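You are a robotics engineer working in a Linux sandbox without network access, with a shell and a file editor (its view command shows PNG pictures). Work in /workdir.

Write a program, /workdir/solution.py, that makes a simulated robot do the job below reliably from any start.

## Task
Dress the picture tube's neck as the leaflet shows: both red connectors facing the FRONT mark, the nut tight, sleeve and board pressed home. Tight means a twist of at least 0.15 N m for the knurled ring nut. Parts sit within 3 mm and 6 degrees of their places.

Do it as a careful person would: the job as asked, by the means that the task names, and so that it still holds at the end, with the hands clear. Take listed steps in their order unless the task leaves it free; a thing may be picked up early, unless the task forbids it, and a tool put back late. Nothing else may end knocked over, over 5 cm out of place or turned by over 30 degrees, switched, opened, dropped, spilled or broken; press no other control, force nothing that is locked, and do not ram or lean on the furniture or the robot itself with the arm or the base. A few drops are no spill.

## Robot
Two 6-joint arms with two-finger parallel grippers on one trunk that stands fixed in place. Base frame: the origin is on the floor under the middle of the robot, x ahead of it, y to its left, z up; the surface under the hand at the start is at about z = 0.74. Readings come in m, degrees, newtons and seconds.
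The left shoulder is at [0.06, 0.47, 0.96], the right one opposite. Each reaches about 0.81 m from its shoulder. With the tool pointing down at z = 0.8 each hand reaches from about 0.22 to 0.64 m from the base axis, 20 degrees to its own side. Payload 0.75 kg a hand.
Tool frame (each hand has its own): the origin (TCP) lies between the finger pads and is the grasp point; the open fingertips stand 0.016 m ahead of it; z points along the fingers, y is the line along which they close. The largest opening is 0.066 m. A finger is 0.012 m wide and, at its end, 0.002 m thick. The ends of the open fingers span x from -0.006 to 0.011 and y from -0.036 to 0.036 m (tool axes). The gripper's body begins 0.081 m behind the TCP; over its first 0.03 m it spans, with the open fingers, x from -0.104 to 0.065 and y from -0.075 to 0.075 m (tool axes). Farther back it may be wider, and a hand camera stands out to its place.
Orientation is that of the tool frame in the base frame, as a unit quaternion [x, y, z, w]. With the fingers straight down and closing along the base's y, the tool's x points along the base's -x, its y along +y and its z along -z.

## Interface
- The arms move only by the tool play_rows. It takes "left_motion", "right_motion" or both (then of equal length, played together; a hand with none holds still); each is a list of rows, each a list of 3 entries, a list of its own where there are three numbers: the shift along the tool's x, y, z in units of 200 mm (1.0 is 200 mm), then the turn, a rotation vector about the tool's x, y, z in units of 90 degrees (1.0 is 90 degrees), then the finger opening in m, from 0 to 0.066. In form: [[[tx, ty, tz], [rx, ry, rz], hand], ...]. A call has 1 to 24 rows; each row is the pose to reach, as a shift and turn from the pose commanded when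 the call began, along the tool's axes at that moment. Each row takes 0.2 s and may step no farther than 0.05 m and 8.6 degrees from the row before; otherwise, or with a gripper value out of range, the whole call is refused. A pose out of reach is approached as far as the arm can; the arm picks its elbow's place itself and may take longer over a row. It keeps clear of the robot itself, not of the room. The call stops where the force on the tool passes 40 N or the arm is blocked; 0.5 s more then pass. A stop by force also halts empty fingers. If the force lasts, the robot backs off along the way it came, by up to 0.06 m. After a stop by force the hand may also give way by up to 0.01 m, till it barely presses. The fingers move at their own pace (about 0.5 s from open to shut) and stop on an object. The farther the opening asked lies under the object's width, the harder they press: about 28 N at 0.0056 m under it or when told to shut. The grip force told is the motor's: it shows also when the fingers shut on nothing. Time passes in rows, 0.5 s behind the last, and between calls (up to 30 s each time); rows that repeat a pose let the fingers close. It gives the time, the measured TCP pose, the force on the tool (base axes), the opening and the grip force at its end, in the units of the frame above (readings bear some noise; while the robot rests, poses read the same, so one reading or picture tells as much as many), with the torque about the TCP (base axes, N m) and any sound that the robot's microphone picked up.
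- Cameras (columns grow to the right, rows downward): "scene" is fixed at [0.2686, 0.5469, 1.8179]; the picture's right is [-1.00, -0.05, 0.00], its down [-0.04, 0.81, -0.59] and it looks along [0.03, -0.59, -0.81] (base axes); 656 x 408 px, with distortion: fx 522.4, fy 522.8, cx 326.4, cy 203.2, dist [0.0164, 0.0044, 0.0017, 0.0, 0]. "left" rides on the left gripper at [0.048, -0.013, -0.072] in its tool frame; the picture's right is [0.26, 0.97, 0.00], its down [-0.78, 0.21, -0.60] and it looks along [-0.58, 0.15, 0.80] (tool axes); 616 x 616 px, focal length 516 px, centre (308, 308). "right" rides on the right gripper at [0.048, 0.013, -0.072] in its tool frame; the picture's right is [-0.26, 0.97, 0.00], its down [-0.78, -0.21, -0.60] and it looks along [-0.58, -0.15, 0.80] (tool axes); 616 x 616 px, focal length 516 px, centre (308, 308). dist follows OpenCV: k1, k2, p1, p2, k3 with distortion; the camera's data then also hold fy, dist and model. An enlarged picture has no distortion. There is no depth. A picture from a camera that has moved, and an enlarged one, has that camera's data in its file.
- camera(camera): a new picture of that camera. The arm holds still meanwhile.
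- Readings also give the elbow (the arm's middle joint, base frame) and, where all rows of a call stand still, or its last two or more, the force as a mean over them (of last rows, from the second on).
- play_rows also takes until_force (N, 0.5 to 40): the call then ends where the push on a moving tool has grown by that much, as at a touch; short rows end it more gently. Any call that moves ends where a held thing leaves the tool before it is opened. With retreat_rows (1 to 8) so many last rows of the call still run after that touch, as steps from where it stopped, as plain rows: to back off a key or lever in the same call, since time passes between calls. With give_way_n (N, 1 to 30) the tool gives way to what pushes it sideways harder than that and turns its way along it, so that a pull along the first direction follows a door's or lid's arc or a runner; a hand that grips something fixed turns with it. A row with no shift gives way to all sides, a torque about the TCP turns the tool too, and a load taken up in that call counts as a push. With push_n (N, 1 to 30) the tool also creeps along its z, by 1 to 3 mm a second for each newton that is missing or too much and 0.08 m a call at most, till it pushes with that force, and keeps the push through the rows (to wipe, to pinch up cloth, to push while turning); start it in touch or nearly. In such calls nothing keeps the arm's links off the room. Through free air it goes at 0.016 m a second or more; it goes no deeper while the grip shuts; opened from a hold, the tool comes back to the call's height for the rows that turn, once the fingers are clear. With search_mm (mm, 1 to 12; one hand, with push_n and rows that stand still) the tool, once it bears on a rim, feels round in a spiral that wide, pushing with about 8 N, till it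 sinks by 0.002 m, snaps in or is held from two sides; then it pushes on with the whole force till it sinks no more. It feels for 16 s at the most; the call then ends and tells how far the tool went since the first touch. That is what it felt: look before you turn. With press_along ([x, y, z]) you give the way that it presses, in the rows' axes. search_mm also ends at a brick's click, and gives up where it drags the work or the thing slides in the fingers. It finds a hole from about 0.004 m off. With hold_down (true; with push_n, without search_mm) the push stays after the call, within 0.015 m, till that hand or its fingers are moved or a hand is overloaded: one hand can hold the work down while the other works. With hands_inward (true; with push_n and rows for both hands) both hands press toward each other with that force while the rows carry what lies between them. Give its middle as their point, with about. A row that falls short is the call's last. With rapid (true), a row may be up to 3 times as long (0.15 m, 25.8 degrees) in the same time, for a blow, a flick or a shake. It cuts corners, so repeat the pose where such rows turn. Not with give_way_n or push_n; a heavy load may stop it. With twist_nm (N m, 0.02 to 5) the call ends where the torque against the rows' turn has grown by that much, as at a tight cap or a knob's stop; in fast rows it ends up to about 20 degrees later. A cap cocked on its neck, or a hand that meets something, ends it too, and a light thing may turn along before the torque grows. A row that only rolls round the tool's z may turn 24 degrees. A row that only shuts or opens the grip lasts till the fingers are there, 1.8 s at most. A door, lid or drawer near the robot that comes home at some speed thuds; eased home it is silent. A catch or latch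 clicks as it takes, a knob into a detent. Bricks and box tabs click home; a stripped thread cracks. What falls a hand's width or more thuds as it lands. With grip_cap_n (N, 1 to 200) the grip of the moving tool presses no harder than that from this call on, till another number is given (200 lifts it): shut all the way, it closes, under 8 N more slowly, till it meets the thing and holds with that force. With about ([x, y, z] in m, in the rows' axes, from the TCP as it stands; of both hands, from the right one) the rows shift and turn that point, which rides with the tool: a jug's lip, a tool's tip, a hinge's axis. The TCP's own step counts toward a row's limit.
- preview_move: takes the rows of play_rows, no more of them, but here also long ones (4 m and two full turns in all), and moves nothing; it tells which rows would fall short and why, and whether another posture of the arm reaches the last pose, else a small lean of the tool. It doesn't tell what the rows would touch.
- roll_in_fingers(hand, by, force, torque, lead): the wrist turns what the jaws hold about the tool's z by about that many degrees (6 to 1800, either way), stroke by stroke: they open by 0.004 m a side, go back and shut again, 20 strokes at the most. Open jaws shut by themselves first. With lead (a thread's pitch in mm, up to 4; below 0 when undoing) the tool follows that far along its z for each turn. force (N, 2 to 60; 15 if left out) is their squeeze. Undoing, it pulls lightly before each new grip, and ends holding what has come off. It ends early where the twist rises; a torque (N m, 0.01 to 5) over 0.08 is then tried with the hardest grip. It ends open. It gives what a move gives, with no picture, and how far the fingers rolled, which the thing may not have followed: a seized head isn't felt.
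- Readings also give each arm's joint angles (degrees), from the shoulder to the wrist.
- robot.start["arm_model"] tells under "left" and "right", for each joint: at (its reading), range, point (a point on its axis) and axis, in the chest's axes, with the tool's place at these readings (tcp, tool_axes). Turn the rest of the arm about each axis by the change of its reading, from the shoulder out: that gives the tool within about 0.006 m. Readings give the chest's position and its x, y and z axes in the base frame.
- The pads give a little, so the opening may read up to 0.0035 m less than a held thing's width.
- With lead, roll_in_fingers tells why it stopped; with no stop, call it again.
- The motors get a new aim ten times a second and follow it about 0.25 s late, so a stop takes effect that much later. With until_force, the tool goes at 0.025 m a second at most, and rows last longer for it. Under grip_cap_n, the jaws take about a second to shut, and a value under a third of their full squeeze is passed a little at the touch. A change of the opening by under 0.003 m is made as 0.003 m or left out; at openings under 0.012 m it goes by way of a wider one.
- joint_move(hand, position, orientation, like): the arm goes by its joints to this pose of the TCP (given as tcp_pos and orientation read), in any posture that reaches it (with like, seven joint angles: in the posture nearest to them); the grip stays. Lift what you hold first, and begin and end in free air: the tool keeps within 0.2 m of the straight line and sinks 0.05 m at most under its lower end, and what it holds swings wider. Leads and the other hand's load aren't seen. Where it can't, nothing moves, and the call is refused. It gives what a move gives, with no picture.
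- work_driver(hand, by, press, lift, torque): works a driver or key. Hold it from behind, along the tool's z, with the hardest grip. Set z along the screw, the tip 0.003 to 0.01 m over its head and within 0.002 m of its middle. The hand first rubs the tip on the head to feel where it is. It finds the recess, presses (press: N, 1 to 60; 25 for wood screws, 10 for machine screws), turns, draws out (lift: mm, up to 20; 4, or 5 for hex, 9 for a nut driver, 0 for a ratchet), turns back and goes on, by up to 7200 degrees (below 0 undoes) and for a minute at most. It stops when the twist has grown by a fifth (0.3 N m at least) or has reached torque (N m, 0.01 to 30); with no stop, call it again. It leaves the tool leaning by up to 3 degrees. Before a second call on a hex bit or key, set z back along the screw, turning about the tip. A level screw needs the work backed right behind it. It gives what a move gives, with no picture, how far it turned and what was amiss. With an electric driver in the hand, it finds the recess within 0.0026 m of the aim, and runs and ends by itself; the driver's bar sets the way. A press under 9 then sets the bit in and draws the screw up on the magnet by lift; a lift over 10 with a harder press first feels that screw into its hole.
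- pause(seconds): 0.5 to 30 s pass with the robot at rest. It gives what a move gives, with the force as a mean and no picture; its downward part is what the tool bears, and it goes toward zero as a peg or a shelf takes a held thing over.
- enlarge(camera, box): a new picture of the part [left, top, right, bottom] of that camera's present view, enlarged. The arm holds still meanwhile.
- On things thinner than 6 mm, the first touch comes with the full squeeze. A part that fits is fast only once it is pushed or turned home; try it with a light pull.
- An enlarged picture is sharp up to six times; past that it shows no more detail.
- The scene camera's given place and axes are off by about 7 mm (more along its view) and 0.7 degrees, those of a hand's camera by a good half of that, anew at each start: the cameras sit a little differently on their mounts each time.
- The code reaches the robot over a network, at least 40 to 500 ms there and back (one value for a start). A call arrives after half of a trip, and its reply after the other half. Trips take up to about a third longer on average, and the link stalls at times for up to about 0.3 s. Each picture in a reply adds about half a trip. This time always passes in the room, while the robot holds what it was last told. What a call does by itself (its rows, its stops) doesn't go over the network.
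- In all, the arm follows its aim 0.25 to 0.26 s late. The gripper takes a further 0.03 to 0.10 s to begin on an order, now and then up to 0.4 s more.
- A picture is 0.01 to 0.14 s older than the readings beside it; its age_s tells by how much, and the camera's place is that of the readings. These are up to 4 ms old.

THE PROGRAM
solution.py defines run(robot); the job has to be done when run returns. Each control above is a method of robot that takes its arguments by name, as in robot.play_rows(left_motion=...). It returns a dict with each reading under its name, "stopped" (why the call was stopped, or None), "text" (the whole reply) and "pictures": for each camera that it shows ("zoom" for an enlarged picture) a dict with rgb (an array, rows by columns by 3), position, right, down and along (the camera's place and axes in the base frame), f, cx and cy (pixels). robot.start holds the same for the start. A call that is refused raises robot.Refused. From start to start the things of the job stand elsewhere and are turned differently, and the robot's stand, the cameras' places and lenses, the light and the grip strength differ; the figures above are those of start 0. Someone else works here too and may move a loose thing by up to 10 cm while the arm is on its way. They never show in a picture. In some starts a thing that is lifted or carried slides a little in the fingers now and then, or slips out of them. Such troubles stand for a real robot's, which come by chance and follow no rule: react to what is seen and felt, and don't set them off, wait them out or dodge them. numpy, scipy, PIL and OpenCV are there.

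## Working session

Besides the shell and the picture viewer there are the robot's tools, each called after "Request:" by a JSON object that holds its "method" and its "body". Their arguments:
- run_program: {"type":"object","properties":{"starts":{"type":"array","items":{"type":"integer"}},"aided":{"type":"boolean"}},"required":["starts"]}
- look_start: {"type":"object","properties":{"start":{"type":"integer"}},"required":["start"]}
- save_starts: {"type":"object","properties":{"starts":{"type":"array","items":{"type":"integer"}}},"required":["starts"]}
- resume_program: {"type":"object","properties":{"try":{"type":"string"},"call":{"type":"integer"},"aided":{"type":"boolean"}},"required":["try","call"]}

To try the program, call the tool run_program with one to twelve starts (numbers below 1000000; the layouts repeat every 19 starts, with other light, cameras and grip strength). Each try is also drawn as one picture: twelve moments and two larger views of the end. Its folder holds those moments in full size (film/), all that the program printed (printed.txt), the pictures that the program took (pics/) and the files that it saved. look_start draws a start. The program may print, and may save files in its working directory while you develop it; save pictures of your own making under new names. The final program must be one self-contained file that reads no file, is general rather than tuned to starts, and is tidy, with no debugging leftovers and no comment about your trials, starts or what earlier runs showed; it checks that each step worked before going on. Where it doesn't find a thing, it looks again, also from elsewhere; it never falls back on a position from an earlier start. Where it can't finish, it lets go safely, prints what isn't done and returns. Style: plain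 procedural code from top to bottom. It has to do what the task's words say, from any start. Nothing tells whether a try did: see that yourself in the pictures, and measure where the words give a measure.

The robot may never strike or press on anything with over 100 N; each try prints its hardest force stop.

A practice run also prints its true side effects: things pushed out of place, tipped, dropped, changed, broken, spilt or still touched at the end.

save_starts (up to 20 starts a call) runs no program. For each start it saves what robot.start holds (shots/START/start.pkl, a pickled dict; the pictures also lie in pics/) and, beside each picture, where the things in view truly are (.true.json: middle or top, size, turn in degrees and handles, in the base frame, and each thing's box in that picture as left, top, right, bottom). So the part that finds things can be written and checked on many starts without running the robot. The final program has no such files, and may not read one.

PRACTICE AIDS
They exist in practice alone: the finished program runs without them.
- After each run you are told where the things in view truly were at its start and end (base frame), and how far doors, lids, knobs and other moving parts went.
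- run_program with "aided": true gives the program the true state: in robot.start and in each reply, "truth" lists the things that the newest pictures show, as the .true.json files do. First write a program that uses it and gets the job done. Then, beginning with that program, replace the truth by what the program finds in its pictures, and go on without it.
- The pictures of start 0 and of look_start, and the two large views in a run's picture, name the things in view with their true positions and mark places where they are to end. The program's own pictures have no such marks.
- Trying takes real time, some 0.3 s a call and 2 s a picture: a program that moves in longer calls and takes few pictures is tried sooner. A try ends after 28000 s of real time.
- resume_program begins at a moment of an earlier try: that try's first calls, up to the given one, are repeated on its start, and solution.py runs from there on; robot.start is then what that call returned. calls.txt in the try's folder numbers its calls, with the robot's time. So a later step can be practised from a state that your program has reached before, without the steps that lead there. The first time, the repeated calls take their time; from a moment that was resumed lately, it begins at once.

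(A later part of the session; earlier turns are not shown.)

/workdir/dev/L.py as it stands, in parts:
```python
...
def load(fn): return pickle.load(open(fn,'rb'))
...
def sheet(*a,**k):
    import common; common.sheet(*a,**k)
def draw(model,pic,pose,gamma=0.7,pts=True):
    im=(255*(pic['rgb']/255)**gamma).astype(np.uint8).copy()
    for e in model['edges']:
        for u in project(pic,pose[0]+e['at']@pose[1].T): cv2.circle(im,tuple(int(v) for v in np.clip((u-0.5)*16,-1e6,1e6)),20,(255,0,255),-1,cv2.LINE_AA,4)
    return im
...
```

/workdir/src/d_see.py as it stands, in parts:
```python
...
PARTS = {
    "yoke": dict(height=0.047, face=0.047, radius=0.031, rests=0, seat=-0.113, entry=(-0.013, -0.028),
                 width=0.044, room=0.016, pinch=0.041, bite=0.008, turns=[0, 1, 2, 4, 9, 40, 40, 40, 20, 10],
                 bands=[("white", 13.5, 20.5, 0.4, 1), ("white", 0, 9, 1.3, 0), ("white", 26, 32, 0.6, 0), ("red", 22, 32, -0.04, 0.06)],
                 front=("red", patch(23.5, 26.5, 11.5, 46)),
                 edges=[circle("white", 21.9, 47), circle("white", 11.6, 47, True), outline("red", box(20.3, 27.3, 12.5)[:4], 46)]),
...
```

```bash
cd /workdir && cat src/e_plan.py src/f_find.py
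```

```text
# ---------------------------------------------------------------- choosing grips that are in reach and clear of things

TRAVEL = 0.295
HEADINGS = np.radians(np.arange(0, 360, 10))
LEANS = np.radians([0, 7, 14, 21, 28, 35, 42, -10, -20, -30])
LOW_LIMITS, HIGH_LIMITS = np.radians([-120, -60, 0, -100, 15, -160]), np.radians([120, 68.5, 135, 100, 120, 160])


def gripper_points(opening):
    """Points on the fingers, their rail, the camera, the bracket opposite and the wrist, in the tool frame."""
    points = [(x * (0.006 + 0.022 * s), side * (opening / 2 + y * (0.003 + 0.016 * s)), 0.016 - 0.058 * s)
              for s in (0, 0.2, 0.5, 1) for x in (-1, 1) for y in (0, 1) for side in (-1, 1)]
    points += [(x, y, z) for x in (-0.024, 0.024) for y in np.linspace(-0.075, 0.075, 7) for z in (-0.065, -0.1)]
    points += [(x, y, -0.068) for x in (0.045, 0.068) for y in (-0.025, 0.025)]
    points += [(x, y, -0.094) for x in (-0.112, -0.085, -0.055) for y in (-0.027, 0, 0.027)]
    points += [(0.04 * np.cos(a), 0.04 * np.sin(a), z) for z in (-0.135, -0.19) for a in np.arange(6) * np.pi / 3]
    return np.array(points)


def obstacles(but, neck=True):
    """Each obstacle is what lies under a rounded rectangle: its middle, axes, half sizes and corner radius."""
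    (cap, axes), table = WORLD["tube"], WORLD["table"]
    foot = np.r_[cap[:2], table]
    things = [(np.array([-0.3, 0, 0.835]), np.eye(3), 0.485, 1.0, 0), (foot + 0.010 * UP, axes, 0.090, 0.108, 0),
              (foot + 0.042 * UP, axes, 0.042, 0.107, 0), (foot + 0.065 * UP, axes, 0.040, 0.060, 0.028),
              (foot + 0.088 * UP, axes, 0.015, 0.030, 0.035)] + WORLD["leaflet"]
    if neck:
        things += [(cap, axes, 0, 0, 0.014)]
        things += [(cap + (PARTS[name]["seat"] + PARTS[name]["height"]) * UP, axes, 0, 0, PARTS[name]["radius"]) for name in WORLD["done"]]
    things += [(p + PARTS[name]["height"] * UP, np.eye(3), 0, 0, PARTS[name]["radius"]) for name, (p, _) in WORLD["loose"].items() if name != but]
    things += [(p + 0.006 * UP, np.eye(3), 0, 0, 0.016) for p in WORLD["pegs"].values()
               if but not in WORLD["loose"] or norm(p - WORLD["loose"][but][0]) > 0.03]
    return [np.array(column) for column in zip(*things)]


def clearance(points, things):
    middle, axes, half_x, half_y, radius = things
    local = (points - middle[:, None]) @ axes
    beside = np.hypot(np.maximum(np.abs(local[..., 0]) - half_x[:, None], 0), np.maximum(np.abs(local[..., 1]) - half_y[:, None], 0))
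    return np.hypot(np.maximum(beside - radius[:, None], 0), np.maximum(local[..., 2], 0)).min()


def stretch(arm, p, R):
    return norm(p - arm["hand"] * R[:, 2] - arm["shoulder"] - arm["error"][12:])


def strain(arm, p, R):
    """The cost of a posture: it grows near full stretch and near a straight wrist, and is infinite out of reach."""
    if stretch(arm, p, R) > REACH or norm((p - arm["hand"] * R[:, 2] - arm["shoulder"])[:2]) < 0.12:
        return np.inf
    q = inverse(arm, p, R)
    if (q < LOW_LIMITS).any() or (q > HIGH_LIMITS).any():
        return np.inf
    return 8 * ramp(stretch(arm, p, R), 0.57, REACH) + 20 * ramp(q[4], 0.6, 0.26) + 20 * ramp(abs(q[3]), 1.0, 1.75)


def overhead(arm, p, R):
    """The pose at travelling height over p, drawn in toward the shoulder as far as its reach needs."""
    top = np.r_[p[:2], max(p[2], WORLD["table"] + TRAVEL)]
    inward = np.r_[(arm["shoulder"] - top + arm["hand"] * R[:, 2])[:2], 0]
    while stretch(arm, top, R) > REACH - 0.004 and norm(top - p) < 0.5:
        top = top + inward / norm(inward) * 0.004
    return top, R


def grip_pose(name, place, heading, lean):
    """The tool's pose that pinches a part which stands at that place; a ring on its peg is taken deeper."""
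    R, model = pointing(heading, lean), PARTS[name]
    pinch = model["pinch"] + 0.005 * abs(np.sin(lean))
    if model["rests"] and abs(place[2] - WORLD["table"] - model["rests"]) < 0.008:
        pinch -= 0.0027
    return place + pinch * UP - (0.016 - model["bite"]) * R[:, 2], R


def way_in(arm, p, R):
    """From travelling height to a grip: overhead, the pose to look from, and just above the part."""
    look = p - 0.06 * R[:, 2]
    return [overhead(arm, look, R), (look, R), (p + 0.022 * UP, R)]


def way_out(arm, p, R):
    """From a grip straight up as far as the arm reaches, then to travelling height."""
    rise = 0.035
    while rise < 0.15 and stretch(arm, p + (rise + 0.02) * UP, R) < REACH - 0.004:
        rise += 0.02
    return [(p + rise * UP, R), overhead(arm, p + rise * UP, R)]


def swept(points, poses):
    """Where points that ride with the tool (given in the base's axes) pass on a path without turns."""
    places = np.concatenate([np.linspace(a[0], b[0], 2 + int(norm(a[0] - b[0]) / 0.03)) for a, b in zip(poses, poses[1:])])
    return (places[:, None] + points).reshape(-1, 3)


def path_cost(arm, name, poses, things):
    """How awkward a path is; infinite where it is out of reach or the arm touches something."""
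    cost = max(strain(arm, *pose) for pose in poses)
    if np.isinf(cost):
        return cost
    hand = gripper_points(PARTS[name]["width"] + PARTS[name]["room"]) @ poses[0][1].T
    pivots = forward(arm, inverse(arm, *min(poses, key=lambda pose: pose[0][2])))[3]
    forearm = np.linspace(pivots[2], pivots[3], 10) + arm["error"][12:]
    gap = min(clearance(swept(hand, poses), things), clearance(forearm, things) - 0.045)
    return cost + 20 * ramp(gap, 0.02, 0.003) if gap > 0.003 else np.inf


def table_costs(arm, name, place, things):
    """The cost of gripping a part at this place and lifting it away, by heading and lean."""
    costs = np.full((len(HEADINGS), len(LEANS)), np.inf)
    rim = place + PARTS[name]["radius"] * np.array([rz(a)[:, 0] for a in HEADINGS[::3]])
    for (i, heading), (j, lean) in itertools.product(enumerate(HEADINGS), enumerate(LEANS)):
        pose = grip_pose(name, place, heading, lean)
        if np.isfinite(strain(arm, *pose)):
            out = way_out(arm, *pose)
            if clearance(swept(rim - pose[0], out), things) > 0.008:
                costs[i, j] = path_cost(arm, name, way_in(arm, *pose) + [pose] + out, things) + np.degrees(abs(lean)) * 0.2
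    return costs


def neck_costs(arm, name):
    """The cost of bringing a part down over the neck, by heading and lean."""
    costs, things = np.full((len(HEADINGS), len(LEANS)), np.inf), obstacles(name, neck=False)
    for (i, heading), (j, lean) in itertools.product(enumerate(HEADINGS), enumerate(LEANS)):
        if arm["knows_neck"] and 0 <= lean < 0.7:
            path = [grip_pose(name, WORLD["tube"][0] + z * UP, heading, lean) for z in (0.014, PARTS[name]["seat"])]
            costs[i, j] = path_cost(arm, name, path, things) + np.degrees(lean) * 0.5
    return costs


def free_spots(name):
    """Bare places on the mat, well apart, where a part can be set down for a new grip."""
    things, spots = obstacles(name), []
    grid = np.array([(x, y, WORLD["table"]) for x in np.arange(0.25, 0.53, 0.01) for y in np.arange(-0.40, 0.41, 0.01)])
    around = grid[:, None] + np.array([(0, 0, 0)] + [rz(a)[:, 0] * 0.045 for a in np.arange(8) * np.pi / 4])
    mat = sum(likeness(colours_at(picture, around)[0], "mat") for picture in WORLD["pictures"]).min(1) > 1
    far = np.max([norm((grid - arm["shoulder"])[:, :2]) for arm in ARMS.values()], 0)
    for spot in grid[mat][np.argsort(far[mat])]:
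        apart = 0.05 + 0.004 * len(spots)
        if all(norm(spot - other) > apart for other in spots) and clearance(spot[None], things) > PARTS[name]["radius"] + 0.022:
            spots.append(spot)
    return spots


def by_turn(costs):
    """Costs by heading and lean, laid out by the part's yaw, the hand's turn against the part, and lean."""
    steps = np.arange(len(HEADINGS))
    return np.asarray(costs)[..., (steps[:, None] + steps) % len(steps), :]


def best_of(costs):
    return np.unravel_index(costs.argmin(), costs.shape)


def plan(name):
    """The next leg of the part's cheapest way onto the neck: the arm, its turn against the part and its lean,
    where the part goes (a spot on the mat, or None for the neck) and the hand's heading there."""
    model, (place, axes), things = PARTS[name], WORLD["loose"][name], obstacles(name)
    yaw, front = (round(yaw_of(R) / HEADINGS[1]) % len(HEADINGS) for R in (axes, WORLD["tube"][1]))
    grips = np.array(model["turns"], float)[np.round(np.arcsin(np.abs(np.sin(HEADINGS))) / HEADINGS[1]).astype(int), None]
    here = np.array([by_turn(table_costs(arm, name, place, things))[yaw] + grips for arm in ARMS.values()])
    at_neck = by_turn([neck_costs(arm, name) for arm in ARMS.values()]) + np.where(grips > 10, np.inf, 0)
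    if "front" in model:
        at_neck[:, np.arange(len(HEADINGS)) != front] = np.inf
    spots, ends = [None], at_neck[:, None]
    if (here + at_neck.min(1)).min() > (70 if model["rests"] else 45):
        spots += free_spots(name)
        there = by_turn([[table_costs(arm, name, spot, things) for spot in spots[1:]] for arm in ARMS.values()] if spots[1:] else ends)
        for _ in range(3 if spots[1:] else 0):
            onward = (there + grips + ends.min((1, 2))[:, None, None]).min((0, 3, 4))
            ends = np.concatenate([at_neck[:, None], there + onward[..., None, None] + 30], 1)
    total = here[:, None, None] + ends
    if np.isinf(total.min()):
        raise RuntimeError(f"there is no free way to take the {name} to the neck")
    hand, spot, end_yaw, hand_turn, lean = best_of(total)
    return dict(arm=ARMS[HANDS[hand]], turn=HEADINGS[hand_turn], lean=LEANS[lean], spot=spots[spot],
                heading=HEADINGS[end_yaw] + HEADINGS[hand_turn], cost=total.min())


# ---------------------------------------------------------------- taking stock

def find_leaflet(points):
    """The leaflet as an obstacle: the plane through the raised landmarks away from the tube."""
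    raised = points[(points[:, 2] > WORLD["table"] + 0.05) & (points[:, 0] > 0.3) & (norm((points - WORLD["tube"][0])[:, :2]) > 0.13)]
    best, random = raised[:0], np.random.default_rng(0)
    for _ in range(300 if len(raised) > 20 else 0):
        a, b, c = raised[random.choice(len(raised), 3, replace=False)]
        normal = np.cross(b - a, c - a)
        best = max(best, raised[np.abs((raised - a) @ normal) < 0.004 * norm(normal)], key=len)
    if len(best) < 20:
        return []
    middle = best.mean(0)
    normal = np.linalg.svd(best - middle, full_matrices=False)[2][2]
    normal *= np.sign(normal[2])
    side = np.cross(UP, normal) / norm(normal[:2])
    slope, across = np.cross(normal, side), (best - middle) @ side
    middle = middle + side * (across.max() + across.min()) / 2 + slope * (WORLD["table"] + 0.133 - middle[2]) / slope[2]
    return [(middle, np.c_[side, slope, normal], max(0.43 - np.ptp(across) / 2, 0.22), 0.158, 0)]


def look_at(arm, point, heading, lean, distance):
    """A pose that has the point that far ahead of the fingers, leant further where the reach needs it."""
    R = within_reach(dict(arm, hand=arm["hand"] + distance), point, pointing(heading, lean), REACH - 0.012)
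    return point - distance * R[:, 2], R


def find_cradle(pictures, table):
    """The tube's pose (top of the cap, x toward FRONT), from the red label on the cradle that covers the mat."""
    xs, ys, steps = np.arange(0.15, 0.7, 0.003), np.arange(-0.5, 0.5, 0.003), np.arange(-54, 55) * 0.003
    grid = np.stack(np.broadcast_arrays(xs[:, None], ys, table + 0.008), -1)
    red, mat = (sum(likeness(colours_at(picture, grid)[0], colour) for picture in pictures) for colour in ("red", "mat"))
    best = (0.6, None)
    for angle in np.radians(np.arange(0, 360, 3)):
        x, y, _ = np.moveaxis(np.stack(np.broadcast_arrays(steps[:, None], steps, 0), -1) @ rz(angle), -1, 0)
        label, outside = (np.abs(x - 0.079) < 0.008) & (np.abs(y) < 0.035), np.maximum(np.abs(x) - 0.09, np.abs(y) - 0.108)
        body, margin = outside < 0, (outside > 0) & (outside < 0.015)
        score = cv2.filter2D(ramp(red, 0.5, 2), -1, label / label.sum())
        score += cv2.filter2D(ramp(mat, 2, 5), -1, margin / margin.sum() - 2 * body / body.sum())
        i, j = np.unravel_index(score.argmax(), score.shape)
        if score[i, j] > best[0]:
            best = score[i, j], (np.array([xs[i], ys[j], table + TUBE_HEIGHT]), rz(angle))
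    if best[1] is None:
        raise RuntimeError("the cradle's FRONT mark is not in view")
    say("cradle score", best[0])
    return fit(LABEL, pictures, best[1])[0]


def find_cap(pictures, tube):
    """The middle of the cap's top, from the red top of its key in close pictures."""
    offset, rays = tube[1] @ [0.0085, 0, -0.001], []
    key = tube[0] + offset
    for picture in pictures:
        pixel = norm(key - picture["eye"]) / picture["f"]
        stats, middles = cv2.connectedComponentsWithStats((likeness(picture["rgb"].astype(np.float32), "red") > 0.5).astype(np.uint8))[2:]
        for area, middle in zip(stats[:, 4] * pixel ** 2, middles + 0.5):
            if 1.5e-6 < area < 6e-6 and norm(middle - project(picture, key)) * pixel < 0.010:
                ray = picture["axes"] @ np.r_[middle - picture["centre"], picture["f"]]
                rays.append((np.eye(3) - np.outer(ray, ray) / (ray @ ray), picture["eye"]))
    if len(rays) < 3:
        raise RuntimeError("the key on the tube's cap is not in view")
    for scale in (0.01, 0.002, 0.0005, 0.0003):
        weights = [1 / (scale ** 2 + norm(across @ (key - eye)) ** 2) for across, eye in rays]
        key = np.linalg.solve(sum(w * across for w, (across, _) in zip(weights, rays)),
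                              sum(w * across @ eye for w, (across, eye) in zip(weights, rays)))
    say("cap rays", [round(norm(across @ (key - eye)) * 1000, 2) for across, eye in rays])
    return key - offset


def view_cap(arm, cap):
    """Plain and enlarged pictures of the cap from several sides."""
    bearing, plain, close = np.arctan2(*(cap - arm["shoulder"])[1::-1]), [], []
    for swing, lean, distance in ((-60, 0, 0.07), (-35, 25, 0.06), (0, 30, 0.10), (40, 20, 0.07), (65, -5, 0.09), (0, 0, 0.05), (-30, -12, 0.10)):
        p, R = look_at(arm, cap, bearing + np.radians(swing) * arm["side"], np.radians(lean), distance)
        move(arm, (np.r_[p[:2], max(p[2], cap[2] + 0.08)], R), (p, R), rest=3)
        plain.append(photograph(arm))
        close.append(close_up(arm, cap, 0.022))
    move(arm, overhead(arm, *where(arm)))
    park(arm)
    return plain, close


def find_parts(pictures, names):
    """Enter the places of those parts that the pictures show standing on the mat or on a peg."""
    WORLD["pictures"] = pictures
    for name in names:
        levels = [(np.array([0.45, 0, WORLD["table"] + z]), np.eye(3)) for z in {0, PARTS[name]["rests"]}]
        pose, votes = max((search(PARTS[name], pictures, level, (0.28, 0.68), 0.002) for level in levels), key=lambda found: found[1])
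        say("found", name, pose[0].round(3), round(np.degrees(yaw_of(pose[1]))), "votes %.1f" % votes)
        WORLD["loose"].pop(name, None)
        if votes > 1.6:
            WORLD["loose"][name] = pose
            if pose[0][2] > WORLD["table"] + 0.01:
                WORLD["pegs"][name] = pose[0]


def take_stock():
    """Survey the table with both hands, calibrate them, and find the tube, the leaflet and the parts."""
    pictures = survey(SURVEY)
    heights = calibrate(pictures)[:, 2]
    WORLD["table"] = np.percentile(heights[np.abs(heights - 0.74) < 0.03], 12)
    cap, axes = find_cradle(pictures, WORLD["table"])
    arms, views = sorted(ARMS.values(), key=lambda arm: norm(arm["shoulder"] - cap)), []
    for arm in arms:
        if arm is arms[0] or norm((arm["shoulder"] - cap)[:2]) < 0.66:
            plain, close = view_cap(arm, cap)
            pictures += plain
            views.append(close)
            arm["knows_neck"] = True
    points = calibrate(pictures)
    for picture in sum(views, []):
        picture["eye"], picture["axes"], _ = camera_pose(picture["arm"], picture["joints"])
    axes = rz(yaw_of(fit(LABEL, pictures, (find_cap(views[0], (cap, axes)), axes))[0][1]))
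    caps = [find_cap(close, (cap, axes)) for close in views]
    arms[-1]["error"][12:] += caps[0] - caps[-1]
    say("cap", caps[0], round(np.degrees(yaw_of(axes)), 1), "other", ((caps[0] - caps[-1]) * 1000).round(1))
    WORLD.update(tube=(caps[0], axes), table=caps[0][2] - TUBE_HEIGHT)
    WORLD["leaflet"] = find_leaflet(points)
    find_parts(pictures, PARTS)
```

```bash
cd /workdir && cat src/g_do.py src/h_job.py; cat dev/build.py dev/common.py; cat log.sh; ls dev; ls runs | tail -20; nproc
```

```text
# ---------------------------------------------------------------- fine moves, taking a part and setting it down
# A LookupError says that something is not where it was thought to be; the step then starts over with a new look.

def glide(arm, goal, step=0.005):
    """Go from where the tool truly is to the goal, taking up each joint's slack as it turns round."""
    here, aim, slack, poses = where(arm), inverse(arm, *arm["aim"]), arm["slack"], []
    joints = [inverse(arm, p - arm["error"][12:], R) for p, R in [here] + line(arm, here, goal, step)]
    for change in wrap(np.diff(joints, axis=0)):
        taken = np.clip(slack + 6 * change, -play_of(arm), play_of(arm))
        aim, slack = aim + change + taken - slack, taken
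        poses.append(forward(arm, aim)[:2])
    return play(arm, poses + poses[-1:])["stopped"]


def shift(arm, vector, step=0.005):
    p, R = where(arm)
    return glide(arm, (p + vector, R), step)


def settle(arm, goal, within, tries):
    """Glide again and again until the tool stands at the goal."""
    for _ in range(tries):
        if glide(arm, goal) or norm(arm["force"]) > 20:
            raise LookupError(f"the {arm['name']} hand has met something")
        p, R = where(arm)
        miss = goal[0] - p
        say("   settle", (miss * 1000).round(1), np.degrees(turn_of(goal[1] @ R.T)).round(1), arm["force"])
        if norm(miss[:2]) < within and abs(miss[2]) < 1.5 * within and norm(turn_of(goal[1] @ R.T)) < 0.015:
            break


def heave(arm, extra, height=0.035):
    """Lift straight up. The shoulder gets a head start, or the other joints would drag the load first."""
    joints = inverse(arm, *arm["aim"])
    joints[1] -= arm["slack"][1] + (1 + extra) * play_of(arm)[1]
    play(arm, [forward(arm, joints)[:2]])
    shift(arm, height * UP, 0.012)


def lower(arm, depth, push, firm=None):
    """Go down by the depth at most, or till the tool pushes that many newtons harder; then ease off.
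    With firm, it goes on up to that push as long as no snap has been heard. Returns whether it met something."""
    floor, base, met, snaps = where(arm)[0][2] - depth, None, False, WORLD["snaps"]
    for _ in range(int(depth / 0.003 + (firm or push) / 2) + 4):
        left = where(arm)[0][2] - floor
        if met or left < 0.0007:
            break
        if base is None or arm["force"][2] < base + 2:
            lead, slack = where(arm)[0] - as_true(arm, *arm["aim"])[0], arm["slack"]
        stopped = shift(arm, -np.clip(left, 0.002, 0.003) * UP)
        state(arm, "lower")
        base = min(arm["force"][2], 3) if base is None else base
        met = bool(stopped) or arm["force"][2] > base + (firm if firm and WORLD["snaps"] == snaps else push)
    reached, (p, R) = where(arm)[0], as_true(arm, *arm["aim"])
    if base is not None and reached[2] - p[2] > lead[2] + 0.002:
        play(arm, [as_read(arm, reached - lead, R)] * 2)
        arm["slack"] = slack
    return met


def set_grip(arm, opening):
    arm["grip"] = float(np.clip(opening, 0, WIDE_OPEN))
    play(arm, [arm["aim"]] * 3)


def gripping(arm, name):
    return arm["grip"] < PARTS[name]["width"] and abs(arm["opening"] - PARTS[name]["width"] - 0.002) < 0.007


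def inspect(arm, name, pose, span):
    """Find a part that stands upright near the pose."""
    model = PARTS[name]
    picture = close_up(arm, pose[0] + model["face"] * UP, model["radius"] + span + 0.006)
    found, votes = search(model, [picture], pose, span, 0.0007)
    found, agree = fit(model, [picture], found, 0.002)
    show(model, picture, found, name)
    say("  inspect", name, ((found[0] - pose[0]) * 1000).round(1), np.degrees(turn_of(found[1] @ pose[1].T))[2].round(1), "votes %.2f agree %.2f" % (votes, agree))
    if agree < 0.25:
        raise LookupError(f"the {name} is not where it was")
    return found


def inspect_held(arm, name):
    """Measure anew the part's pose in the tool frame: it may have slid or swung between the pads."""
    model, held = PARTS[name], arm["load"]
    if not gripping(arm, name):
        raise LookupError(f"the {name} is not in the fingers")
    picture = close_up(arm, placed(where(arm), held)[0] + model["face"] * UP, model["radius"] + 0.012)
    best = fit(model, [picture], placed(picture["tool"], held), 0.004, 0.1)
    for swing in np.radians([0, 8, -8, 16, -16]):
        if best[1] < 0.5:
            guess = placed(picture["tool"], placed(((0, 0, 0.008) - ry(swing)[:, 2] * 0.008, ry(swing)), held))
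            guess = search(model, [picture], guess, 0.01, 0.0007, spin=False)[0]
            best = max(best, fit(model, [picture], guess, 0.004, 0.1), key=lambda found: found[1])
    if best[1] > 0.25:
        arm["load"] = relative(picture["tool"], best[0])
    show(model, picture, best[0], name)
    say("  held", name, (arm["load"][0] * 1000).round(1), "moved", ((arm["load"][0] - held[0]) * 1000).round(1), np.degrees(turn_of(arm["load"][1] @ held[1].T)).round(1), "agree %.2f open %.1f" % (best[1], arm["opening"] * 1000))


def tool_for(arm, p, R):
    """The tool's pose that puts the held part at this pose."""
    R = R @ arm["load"][1].T
    return p - R @ arm["load"][0], R


def facing(arm, heading):
    """The held part's axes when it is upright and the hand has this heading."""
    return rz(heading - yaw_of(arm["load"][1].T @ ry(np.pi)))


def close_on(arm, name, pose, grip):
    settle(arm, grip, 0.001, 4)
    arm["load"] = relative(where(arm), pose)
    set_grip(arm, PARTS[name]["width"] - 0.010)
    inspect_held(arm, name)


def pick(name, leg):
    """Take the part and lift it. Returns False if a closer look shows that this grip will not do."""
    arm, model = leg["arm"], PARTS[name]

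    def grip():
        p, R = WORLD["loose"][name]
        return grip_pose(name, p, leg["turn"] + yaw_of(R), leg["lean"])

    arm["grip"] = WIDE_OPEN
    move(arm, overhead(arm, *where(arm)), *way_in(arm, *grip())[:2], rest=3)
    WORLD["loose"][name] = inspect(arm, name, WORLD["loose"][name], 0.018)
    if np.isinf(path_cost(arm, name, way_in(arm, *grip())[1:] + [grip()], obstacles(name))):
        move(arm, overhead(arm, *where(arm)))
        return False
    arm["grip"] = model["width"] + model["room"]
    settle(arm, way_in(arm, *grip())[2], 0.0015, 3)
    WORLD["loose"][name] = inspect(arm, name, WORLD["loose"][name], 0.004)
    arm["came_from"] = WORLD["loose"][name][0], leg["turn"] + yaw_of(WORLD["loose"][name][1])
    close_on(arm, name, WORLD["loose"][name], grip())
    way = way_out(arm, *where(arm))
    heave(arm, 1.6 if name == "yoke" else 0.7)
    del WORLD["loose"][name]
    inspect_held(arm, name)
    move(arm, *way)
    return True


def let_go(arm, name):
    set_grip(arm, max(arm["opening"], PARTS[name]["width"]) + 0.012)
    arm["load"] = None
    heave(arm, 0.3, 0.03)


def set_down(arm, name, spot, heading):
    move(arm, *way_out(arm, *tool_for(arm, spot, facing(arm, heading)))[::-1])
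    inspect_held(arm, name)
    axes = facing(arm, heading)
    settle(arm, tool_for(arm, spot + 0.008 * UP, axes), 0.002, 3)
    lower(arm, 0.016, 4)
    WORLD["loose"][name] = np.r_[placed(where(arm), arm["load"])[0][:2], spot[2]], axes
    let_go(arm, name)
    move(arm, *way_out(arm, *where(arm)))


def fetch(name):
    """Take the part, by way of the mat if need be, in a grip that can put it on the neck. Returns that leg."""
    for _ in range(6):
        leg = plan(name)
        say("leg", name, leg["arm"]["name"], "lean %.0f turn %.0f cost %.0f" % (np.degrees(leg["lean"]), np.degrees(leg["turn"]), leg["cost"]), leg["spot"])
        for arm in ARMS.values():
            if arm is not leg["arm"]:
                park(arm)
        if pick(name, leg):
            if leg["spot"] is None:
                return leg
            set_down(leg["arm"], name, leg["spot"], leg["heading"])
    raise LookupError(f"no good grip on the {name} came about")


# ---------------------------------------------------------------- work at the neck

def height_of(arm):
    """The held part's height against the top of the cap."""
    return placed(where(arm), arm["load"])[0][2] - WORLD["tube"][0][2]


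def feed(arm, name, axes, aside):
    """Bring the held part down the neck's axis, steering at each step, till it is past the edge that it must go over."""
    axis, forces, (edge, past) = WORLD["tube"][0] + aside, [], PARTS[name]["entry"]
    for _ in range(40):
        (p, R), height = placed(where(arm), arm["load"]), height_of(arm)
        if height > edge + 0.001 or not forces:
            forces.append(arm["force"][2])
        if height < past or arm["force"][2] > max(np.median(forces[-3:]), 0) + 5 or not gripping(arm, name):
            break
        step = np.clip((height - edge - 0.004) / 2, 0.002, 0.008)
        glide(arm, tool_for(arm, np.r_[(p + 0.7 * (axis - p))[:2], p[2] - step], turn(0.7 * turn_of(axes @ R.T)) @ R))
        say("   feed", ((placed(where(arm), arm["load"])[0] - WORLD["tube"][0]) * 1000).round(1), arm["force"].round(0))
    return height < past


def thread_on(arm, name, axes):
    cap = WORLD["tube"][0]
    goal = tool_for(arm, cap + 0.02 * UP, axes)
    move(arm, overhead(arm, *goal), goal)
    for attempt in range(8):
        inspect_held(arm, name)
        aside = rz(2.4 * attempt)[:, 0] * 0.0009 * (attempt > 1)
        settle(arm, tool_for(arm, cap + aside + 0.012 * UP, axes), 0.0015, 3)
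        if feed(arm, name, axes, aside):
            return
        say("HELD UP", name, round(height_of(arm) * 1000, 1))
        shift(arm, (0.025 - height_of(arm)) * UP)
    raise LookupError(f"the {name} does not go over the neck")


def bring_home(arm, name):
    """Lower the part that is on the neck to its seat; press the sleeve and the board home."""
    seat = PARTS[name]["seat"]
    if height_of(arm) > seat + 0.012:
        shift(arm, (seat + 0.008 - height_of(arm)) * UP)
    if "ring" in name:
        lower(arm, height_of(arm) - seat - 0.002, 4)
    elif name in ("sleeve", "board"):
        lower(arm, height_of(arm) - seat + 0.008, 22, firm=33)
    else:
        lower(arm, height_of(arm) - seat + 0.006, 6 if name == "yoke" else 3)
    say("bottom", name, round((height_of(arm) - seat) * 1000, 1), "snaps", WORLD["snaps"])


def stroke_for(arm):
    """The lean, first heading and angle of the stroke that suits this arm best for turning the nut."""
    costs, best = neck_costs(arm, "nut"), (-np.inf,)
    for (i, heading), (j, lean), steps in itertools.product(enumerate(HEADINGS), enumerate(LEANS), range(4, 17)):
        worth = 2 * steps - costs[i - np.arange(steps + 1), j].max()
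        if worth > best[0]:
            best = worth, lean, heading, steps * HEADINGS[1]
    if len(best) == 1:
        raise RuntimeError("the hand has no room to turn the nut")
    return best[1:]


def tighten(arm):
    """Screw the nut down stroke by stroke till it takes twice the twist that is asked."""
    (lean, heading, angle), axis = stroke_for(arm), WORLD["tube"][0] + (PARTS["nut"]["seat"] + 0.0025) * UP
    start = grip_pose("nut", axis, heading, lean)
    say("stroke", np.degrees([lean, heading, angle]))
    arm["grip"] = 0.052
    move(arm, (start[0] + 0.02 * UP, start[1]))
    for _ in range(int(np.radians(2400) / angle)):
        settle(arm, start, 0.001, 4)
        set_grip(arm, 0.031)
        if not gripping(arm, "nut"):
            raise LookupError("the nut is not between the fingers")
        shift(arm, -0.001 * UP)
        turned = 0
        out = []  # dev
        while turned < angle and arm["torque"][2] < 0.3:
            step = np.radians(15 if arm["torque"][2] < 0.12 else 4)
            p, R = where(arm)
            glide(arm, (axis + rz(-step) @ (p - axis) - 0.0001 * UP, rz(-step) @ R))
            turned += step
            out.append(arm["torque"][2])  # dev
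        state(arm, "stroke %s" % np.round(out, 2))
        if arm["torque"][2] >= 0.3:
            return
        set_grip(arm, 0.052)
        glide(arm, grip_pose("nut", axis, heading - angle / 2, lean))
    raise RuntimeError("the nut does not come tight")


def look_at_neck(arm, name, axes):
    """The part's pose as the hand's camera sees it on the neck, or None."""
    model = PARTS[name]
    seat = WORLD["tube"][0] + model["seat"] * UP
    picture, best = close_up(arm, seat + (model["face"] + 0.004) * UP, model["radius"] + 0.014), (None, 0.2)
    for height in np.arange(0, 0.03, 0.005):
        if best[1] < 0.5:
            best = max(best, fit(model, [picture], (seat + height * UP, axes), 0.003, 0.03), key=lambda found: found[1])
    show(model, picture, best[0] or (seat, axes), name)
    say("  on neck", name, *([((best[0][0] - seat) * 1000).round(1), np.degrees(turn_of(best[0][1] @ axes.T)).round(1)] if best[0] else []), "agree %.2f" % best[1])
    return best[0]


def mount(name):
    leg = fetch(name)
    arm = leg["arm"]
    axes = WORLD["tube"][1] if "front" in PARTS[name] else facing(arm, leg["heading"])
    thread_on(arm, name, axes)
    bring_home(arm, name)
    let_go(arm, name)
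    look_at_neck(arm, name, axes)
    if name == "nut":
        tighten(arm)
        let_go(arm, name)
        look_at_neck(arm, name, axes)
    move(arm, *way_out(arm, *where(arm)))


def withdraw(name):
    """Put back what is held, and bring both hands up and away."""
    for arm in ARMS.values():
        if where(arm)[0][2] < WORLD["table"] + TRAVEL - 0.02 or arm["load"]:
            if not gripping(arm, name):
                set_grip(arm, max(arm["opening"], PARTS[name]["width"] + 0.008))
            heave(arm, 0.3, 0.03)
            move(arm, *way_out(arm, *where(arm)))
        if gripping(arm, name):
            set_down(arm, name, *arm["came_from"])
        arm["load"] = None
        park(arm)


def dress(name):
    """Mount one part; after a surprise, look the table over and start again."""
    for attempt in range(6):
        try:
            if attempt:
                withdraw(name)
            for poses in (SURVEY, OTHER_SURVEY)[not attempt:]:
                if name not in WORLD["loose"] or (attempt and poses is SURVEY):
                    find_parts(survey(poses), [other for other in PARTS if other not in WORLD["done"]])
            if name not in WORLD["loose"]:
                raise RuntimeError(f"the {name} is nowhere to be seen")
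            return mount(name)
        except LookupError as surprise:
            print(f"Looking again: {surprise}.")
            trouble(name, surprise)  # dev
    raise RuntimeError(f"the {name} could not be mounted")


def run(robot):
    begin(robot)
    name = next(iter(PARTS))
    try:
        take_stock()
        mounted("stock")  # dev
        for name in PARTS:
            dress(name)
            WORLD["done"].append(name)
            mounted(name)  # dev
        print("The neck is dressed.")
    except (RuntimeError, LookupError, robot.Refused) as reason:
        print(f"Stopped, because {reason}. Not done: {', '.join(part for part in PARTS if part not in WORLD['done'])}.")
    try:
        if "table" in WORLD:
            withdraw(name)
    except (LookupError, robot.Refused) as reason:
        print(f"The hands could not be parked: {reason}.")
import glob,re,sys
text=''.join(open(f).read() for f in sorted(glob.glob('/workdir/src/[a-y]_*.py')))
if sys.argv[1:]==['dev']:
    helpers=open('/workdir/dev/L.py').read().split("exec(compile(open(_f).read(),_f,'exec'))\n")[1]
    text="import pickle,sys,time\nsys.path.insert(0,'/workdir/dev')\n"+text.replace('def run(robot)','def job(robot)')+helpers.replace('try: run(robot)','try: job(robot)')+'\nrun=dev_run\n'
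else:
    text=''.join(l for l in text.splitlines(True) if not re.match(r'\s*(say|show|state)\(',l) and not l.rstrip().endswith('# dev'))
compile(text,'solution.py','exec'); open('/workdir/solution.py','w').write(text); print(len(text.splitlines()),'lines')
import json, pickle, numpy as np, cv2
from PIL import Image
def load_pic(base):
    d=json.load(open(base+'.json'))
    for k in ('position','right','down','along'): d[k]=np.array(d[k],float)
    d['rgb']=np.array(Image.open(base+'.png').convert('RGB'))
    return d
def camR(p):
    R=np.stack([p['right'],p['down'],p['along']],1); u,_,v=np.linalg.svd(R); return u@v
def K(p): return np.array([[p['f'],0,p['cx']],[0,p.get('fy',p['f']),p['cy']],[0,0,1.]])
def ray(p,uv):
    uv=np.array(uv,float).reshape(-1,1,2)
    n=cv2.undistortPoints(uv,K(p),np.array(p.get('dist',[0]*5),float)).reshape(-1,2)
    d=np.c_[n,np.ones(len(n))]@camR(p).T
    return d
def onplane(p,uv,z):
    d=ray(p,uv); t=(z-p['position'][2])/d[:,2]
    return p['position']+d*t[:,None]
def proj(p,X):
    X=np.array(X,float).reshape(-1,3); c=(X-p['position'])@camR(p)
    return cv2.projectPoints(c,np.zeros(3),np.zeros(3),K(p),np.array(p.get('dist',[0]*5),float))[0].reshape(-1,2)
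def sheet(ims,fn,cols=2,scale=1.0):
    ims=[Image.fromarray(i) if isinstance(i,np.ndarray) else (Image.open(i) if isinstance(i,str) else i) for i in ims]
    if scale!=1: ims=[i.resize((int(i.width*scale),int(i.height*scale)),Image.LANCZOS) for i in ims]
    w=max(i.width for i in ims); h=max(i.height for i in ims)
    W=Image.new('RGB',(w*cols,h*((len(ims)+cols-1)//cols)))
    for j,im in enumerate(ims): W.paste(im,((j%cols)*w,(j//cols)*h))
    W.save(fn)
def start(i): return pickle.load(open(f'/workdir/shots/{i}/start.pkl','rb'))
# usage: sh log.sh run start [pattern to leave out]
r=$(ls -d runs/$1_start$2); grep -v '^$' $r/printed.txt | grep -Ev "${3:-^ +(feed|lower)}" | sed "s/np.float64//g; s/  */ /g" | cut -c1-220; cp $r/shown.png pics/a.png 2>/dev/null
L.py
__pycache__
build.py
ck_board.pkl
ck_nut.pkl
common.py
core0.py
e1.py
e2.py
explib.py
kin.py
meas.py
mot0.py
sfm.py
src_v1
t1.py
t10.py
t2.py
t3.py
t4.py
t5.py
t6.py
t7.py
t8.py
t9.py
u1.py
u10.py
u11.py
u12.py
u2.py
u3.py
u4.py
u5.py
u6.py
u7.py
u8.py
u9.py
v1.py
v2.py
v3.py
v4.py
v5.py
v6.py
w19.pkl
w20.pkl
w21.pkl
w22.pkl
w23.pkl
w24.pkl
w26.pkl
w27.pkl
w28.pkl
w29.pkl
w30.pkl
w31.pkl
w32.pkl
w33.pkl
w34.pkl
w35.pkl
w36.pkl
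017_start21
018_start21
019_start21
020_start21
021_start21
022_start21
023_start21
024_start21
025_start21
026_start21
027_start21
028_start21
029_start23
029_start26
029_start31
029_start35
030_start23
030_start26
030_start31
030_start35
2
```

```bash
cd /workdir && cat dev/L.py; sh log.sh 030 23 '^ +(feed|lower|settle)' | head -60; ls runs/030_start23 runs/030_start23/pics | head -30
```

```text
import glob as _g, pickle, sys, time
for _f in sorted(_g.glob('/workdir/src/[a-y]_*.py')):
    exec(compile(open(_f).read(),_f,'exec'))
np.set_printoptions(precision=4,suppress=True,linewidth=170)
D=np.degrees; Rd=np.radians
def dump(o,fn): pickle.dump(o,open(fn,'wb'))
def load(fn): return pickle.load(open(fn,'rb'))
def hush(): print('\n'*2500)
NAMES={'yoke':'deflection yoke','sleeve':'magnet sleeve','orange ring':'purity ring','blue ring':'four-pole ring','green ring':'six-pole ring','nut':'knurled ring nut','board':'neck board'}
def yaw(R): return D(np.arctan2(R[1,0],R[0,0]))
def sheet(*a,**k):
    import common; common.sheet(*a,**k)
def draw(model,pic,pose,gamma=0.7,pts=True):
    im=(255*(pic['rgb']/255)**gamma).astype(np.uint8).copy()
    for e in model['edges']:
        for u in project(pic,pose[0]+e['at']@pose[1].T): cv2.circle(im,tuple(int(v) for v in np.clip((u-0.5)*16,-1e6,1e6)),20,(255,0,255),-1,cv2.LINE_AA,4)
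    return im
def resid(model,pics,pose):
    out=[]
    for e in model['edges']:
        r=[]
        for p in pics:
            lv,n,m=edge_planes(e,p,*pose,0.0012)
            if not len(m): r.append('  -  '); continue
            i=np.array([np.argmin(norm(e['at']@pose[1].T-l)) for l in lv]); o=np.sum((e['off']@pose[1].T)[i]*n,1)
            r.append('%5.2f(%d)'%(np.median(-m/o)*1000,len(m)))
        out.append(e['colour'][:3]+' '+' '.join(r))
    return out
def save_world(fn='world.pkl'): dump((ARMS,{k:v for k,v in WORLD.items() if k!='robot'}),fn)
def load_world(fn):
    A,W=load(fn); r=WORLD.get('robot'); old={h:dict(a) for h,a in ARMS.items()}
    ARMS.clear(); ARMS.update(A); WORLD.update(W)
    for h in old:
        for k in ('read','aim','opening','force','slack'): ARMS[h][k]=old[h][k]
SHOWN=[]; FITS=[]
def say(*a): print(*a)
def show(model,pic,pose,name=''):
    SHOWN.append(draw(model,pic,pose))
    FITS.append((name,{k:v for k,v in pic.items() if k!='arm'},pose))
def truth(name,cam='scene'):
    r=WORLD['robot'].camera(camera=cam)
    for t in r.get('truth') or []:
        if t['name']==NAMES[name]: return t
def state(arm,r=None,tag=''):
    p,R=where(arm); a=as_true(arm,*arm['aim'])[0]; cap=WORLD['tube'][0]
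    print(tag,'tcp-cap',((p-cap)*1000).round(1),'lag',((p-a)*1000).round(1),'F',arm['force'].round(1),'open %.1f'%(arm['opening']*1000),r and r['stopped'],r and r.get('sound',''))
def finish(cols=5,scale=0.5):
    if SHOWN: sheet(SHOWN,'shown.png',cols,scale)
    dump(FITS,'fits.pkl'); hush()
def state(arm,r=None,tag=''):
    p,R=where(arm); a=as_true(arm,*arm['aim'])[0]; cap=WORLD['tube'][0]
    extra=[l for l in r['text'].split('\n') if not l.startswith(('time','left','right','chest','stops so'))] if r else ''
    print(tag,((p-cap)*1000).round(1),'lag',((p-a)*1000).round(1),'F',arm['force'].round(0),'o %.1f'%(arm['opening']*1000),extra or '')
def checkpoint(tag):
    r=note(WORLD['robot'].pause(seconds=0.5)); print('CHECKPOINT',tag,r['time'])
    W={k:v for k,v in WORLD.items() if k not in('robot','close')}; W['pictures']=[{k:v for k,v in p.items() if k not in('looks','spots','matches')} for p in W['pictures']]
    dump((ARMS,W),'/workdir/dev/ck_%s.pkl'%tag)
def restore(robot,tag):
    A,W=load('/workdir/dev/ck_%s.pkl'%tag); ARMS.clear(); ARMS.update(A); WORLD.clear(); WORLD.update(W); WORLD['robot']=robot
QUIET=set()
def say(*a):
    if a[0].strip() not in QUIET: print(*a)
QUIET={'settle'}
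def state(arm,tag=''):
    p,R=where(arm); a,Ra=as_true(arm,*arm['aim']); cap=WORLD['tube'][0]
    print('  ',tag,((p-cap)*1000).round(1),'lag',((p-a)*1000).round(1),D(turn_of(R@Ra.T))[2].round(1),'F',arm['force'].round(0),'o %.1f'%(arm['opening']*1000))
def show(model,pic,pose,name=''):
    SHOWN.append(cv2.putText(cv2.resize(draw(model,pic,pose),(308,308),interpolation=cv2.INTER_AREA),str(len(SHOWN)),(3,15),0,0.5,(255,255,0),1))
    FITS.append((name,{k:v for k,v in pic.items() if k!='arm'},pose)); print('#%d'%(len(SHOWN)-1),end='')
def snap(tag):
    r=note(WORLD['robot'].pause(seconds=0.5)); print('CHECKPOINT',tag,r['time'])
    W={k:v for k,v in WORLD.items() if k!='robot'}
    if 'pictures' in W: W['pictures']=[{k:v for k,v in p.items() if k not in('looks','spots','matches','arm')} for p in W['pictures']]
    if PICS.get('id')==id(WORLD.get('pictures')): W['pictures']=PICS['fn']
    else: PICS.update(id=id(WORLD.get('pictures')),fn='ck_%s.pkl'%tag)
    dump((ARMS,W),'ck_%s.pkl'%tag)
PICS={}
def restore(robot,folder,tag):
    A,W=load('%s/ck_%s.pkl'%(folder,tag))
    if isinstance(W.get('pictures'),str): W['pictures']=load(folder+'/'+W['pictures'])[1]['pictures']
    ARMS.clear(); ARMS.update(A); WORLD.clear(); WORLD.update(W); WORLD['robot']=robot
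def told(name):
    r=WORLD['robot'].camera(camera='scene')
    for t in r.get('truth') or []:
        if t['name']==NAMES[name]: print('TRUTH',name,t['centre'],t['yaw'],'tilt',t['tilt'])
def mounted(name): snap(name.split()[0])
TROUBLES=[]
def trouble(name,e):
    import traceback; print('TROUBLE',[f.name for f in traceback.extract_tb(e.__traceback__)])
    TROUBLES.append(name); snap('trouble%d'%len(TROUBLES)); told(name)
def dev_run(robot):
    import traceback
    try: run(robot)
    except Exception: print('CRASH',traceback.format_exc())
    finally: finish(8,1)
cradle score 1.1848447
cap rays [(0.2), (0.09), (0.14), (0.43), (0.09), (6.99), (0.21)]
cap rays [(0.2), (0.09), (0.14), (0.43), (0.09), (6.99), (0.21)]
cap rays [(0.21), (0.1), (0.02), (0.07), (0.19), (0.1), (0.27)]
cap [ 0.4557 -0.0112 0.9467] -179.9 other [ 1.1 -0. -0.5]
found yoke [0.577 0.091 0.741] 38 votes 9.9
found sleeve [0.481 0.217 0.741] 0 votes 10.2
found orange ring [ 0.503 -0.331 0.759] 176 votes 12.4
found blue ring [ 0.549 -0.207 0.759] 140 votes 14.3
found green ring [ 0.527 -0.269 0.759] 166 votes 14.3
found nut [ 0.297 -0.161 0.741] 0 votes 7.4
found board [0.291 0.197 0.741] 154 votes 5.6
CHECKPOINT stock 190.4
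leg yoke left lean 21 turn 270 cost 77 [0.26 0. 0.7407]
#0 inspect yoke [2.5 1. 1. ] -2.1 votes 0.87 agree 0.87
leg yoke left lean 28 turn 270 cost 79 [0.26 0. 0.7407]
#1 inspect yoke [ 0.1 0.1 -0.1] -1.6 votes 0.79 agree 0.93
#2 inspect yoke [ 0.1 -0.2 -0.1] -0.1 votes 0.82 agree 0.85
#3 held yoke [20.4 -2.6 46.3] moved [-0.9 -2.5 0. ] [-0.2 -0.3 1.5] agree 0.80 open 49.5
#4 held yoke [20.6 -2.6 46.1] moved [ 0.2 0. -0.2] [-1.1 0.1 -2. ] agree 0.76 open 49.5
#5 held yoke [20.4 -2.6 46.3] moved [-0.1 -0. 0.2] [ 1. -0. 1.9] agree 0.84 open 49.5
leg yoke right lean 28 turn 200 cost 22 None
#6 inspect yoke [-0.7 -0.5 0.5] 0.0 votes 0.27 agree 0.74
#7 inspect yoke [-0.1 0.1 -0.1] 9.9 votes 0.25 agree 0.66
#8 held yoke [20.6 0. 46.5] moved [ 0.1 -0.5 0.2] [ 0.1 0.1 -0.1] agree 0.57 open 43.6
#9 held yoke [20.6 0.1 47.3] moved [-0. 0.1 0.8] [-0.2 -0.5 -0.1] agree 0.72 open 43.2
HEARD thud, thud stopped in row 6 (right hand): the held thing left the tool; the commanded pose is now the measured one 290.5
Looking again: the right arm was stopped: stopped in row 6 (right hand): the held thing left the tool; the commanded pose is now the measured one.
TROUBLE ['dress', 'mount', 'fetch', 'pick', 'move']
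CHECKPOINT trouble1 291.7
TRUTH yoke [0.101, -0.057, 0.165] -157.0 tilt 101
found yoke [ 0.297 -0.189 0.741] 0 votes 0.5
found sleeve [0.481 0.217 0.741] 0 votes 7.7
found orange ring [ 0.503 -0.331 0.759] 178 votes 9.6
found blue ring [ 0.551 -0.209 0.759] 142 votes 7.8
found green ring [ 0.527 -0.271 0.759] 164 votes 8.9
found nut [ 0.299 -0.161 0.741] 0 votes 6.5
found board [0.291 0.197 0.741] 152 votes 5.2
found yoke [ 0.291 -0.155 0.741] 0 votes 0.4
found sleeve [0.481 0.217 0.741] 0 votes 7.4
found orange ring [ 0.503 -0.331 0.759] 176 votes 8.4
found blue ring [ 0.549 -0.209 0.759] 138 votes 7.3
found green ring [ 0.527 -0.271 0.759] 164 votes 7.8
found nut [ 0.297 -0.161 0.741] 0 votes 2.9
found board [0.291 0.195 0.741] 154 votes 1.5
Stopped, because the yoke is nowhere to be seen. Not done: yoke, sleeve, orange ring, blue ring, green ring, nut, board.
runs/030_start23:
calls.txt
ck_stock.pkl
ck_trouble1.pkl
film
film.png
fits.pkl
pics
printed.txt
shown.png
solution.py

runs/030_start23/pics:
000_left.json
000_left.png
000_right.json
000_right.png
000_scene.json
000_scene.png
005_right.json
005_right.png
008_right.json
008_right.png
010_right.json
010_right.png
012_right.json
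012_right.png
015_right.json
015_right.png
017_right.json
```

```bash
cd /workdir && python3 dev/build.py && grep -n "say\|show(\|state(\|# dev" solution.py | head
```

```text
1169 lines
530:    """Fit the model's edges to the pictures; lift and tilt say how far height and lean may stray from the pose.
843:# A LookupError says that something is not where it was thought to be; the step then starts over with a new look.
```

Request:
{"method": "run_program", "body": {"starts": [38,39]}}

```text
start 38: the program ran to its end; ended at 902 s after 470 calls; force stops 0; side effects: none; picture: runs/031_start38/film.png
truly, at the start (base frame, m): deflection yoke middle [0.312, 0.154, 0.763], turned -116.0 degrees; purity ring middle [0.368, -0.575, 0.76], turned -85.0 degrees; four-pole ring middle [0.39, -0.443, 0.76], turned -120.0 degrees; six-pole ring middle [0.379, -0.509, 0.76], turned -95.0 degrees; magnet sleeve middle [0.344, 0.028, 0.756], turned -104.0 degrees; neck board middle [0.298, -0.062, 0.754], turned -143.0 degrees; peg board middle [0.382, -0.51, 0.752], turned -100.0 degrees; leaflet middle [0.619, -0.295, 0.873], turned -110.0 degrees
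truly, at the end (base frame, m): deflection yoke middle [0.359, -0.21, 0.856], turned -90.0 degrees; purity ring middle [0.354, -0.21, 0.891], turned -89.0 degrees; four-pole ring middle [0.354, -0.21, 0.895], turned -90.0 degrees; six-pole ring middle [0.354, -0.21, 0.899], turned -90.0 degrees; magnet sleeve middle [0.358, -0.21, 0.896], turned -103.0 degrees; knurled ring nut middle [0.358, -0.21, 0.907], turned 152.0 degrees; neck board middle [0.358, -0.21, 0.949], turned -90.0 degrees; peg board middle [0.383, -0.511, 0.752], turned -99.0 degrees
The neck is dressed.

start 39: the program ran to its end; ended at 937 s after 578 calls; force stops 0; side effects: none; picture: runs/031_start39/film.png
truly, at the start (base frame, m): deflection yoke middle [0.529, 0.116, 0.763], turned -81.0 degrees; purity ring middle [0.447, -0.392, 0.76], turned -73.0 degrees; four-pole ring middle [0.443, -0.258, 0.76], turned -108.0 degrees; six-pole ring middle [0.445, -0.326, 0.76], turned -83.0 degrees; magnet sleeve middle [0.405, 0.221, 0.756], turned -120.0 degrees; knurled ring nut middle [0.317, -0.192, 0.745], turned 37.0 degrees; neck board middle [0.36, 0.118, 0.754], turned -157.0 degrees; peg board middle [0.448, -0.325, 0.752], turned -88.0 degrees
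truly, at the end (base frame, m): deflection yoke middle [0.408, -0.061, 0.856], turned -89.0 degrees; purity ring middle [0.405, -0.06, 0.891], turned -90.0 degrees; four-pole ring middle [0.404, -0.06, 0.895], turned -89.0 degrees; six-pole ring middle [0.404, -0.06, 0.899], turned -91.0 degrees; magnet sleeve middle [0.408, -0.06, 0.896], turned -76.0 degrees; knurled ring nut middle [0.408, -0.06, 0.907], turned 100.0 degrees; neck board middle [0.408, -0.06, 0.949], turned -91.0 degrees; peg board middle [0.451, -0.325, 0.752], turned -88.0 degrees
The neck is dressed.
```

```bash
cd /workdir && sed -n 132,150p runs/030_start23/calls.txt | cut -c1-260; python3 - <<'E'
import sys; sys.path.insert(0,'dev')
from L import *
F=load('runs/030_start23/fits.pkl')
sheet([draw(PARTS[n],p,q) for n,p,q in F[6:10]],'pics/a.png',4,0.6)
E
```

```text
132 279.4 s play_rows
133 279.6 s enlarge
134 281.6 s play_rows
135 282.8 s play_rows
136 283.9 s play_rows
137 285.4 s play_rows
138 285.6 s enlarge
139 286.7 s play_rows
140 288.2 s play_rows
141 288.5 s enlarge
142 290.5 s play_rows
143 291.7 s pause
144 291.9 s camera
145 293.6 s play_rows
146 294.5 s play_rows
147 296.0 s play_rows
148 297.6 s play_rows
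149 303.2 s play_rows
150 304.3 s play_rows
```

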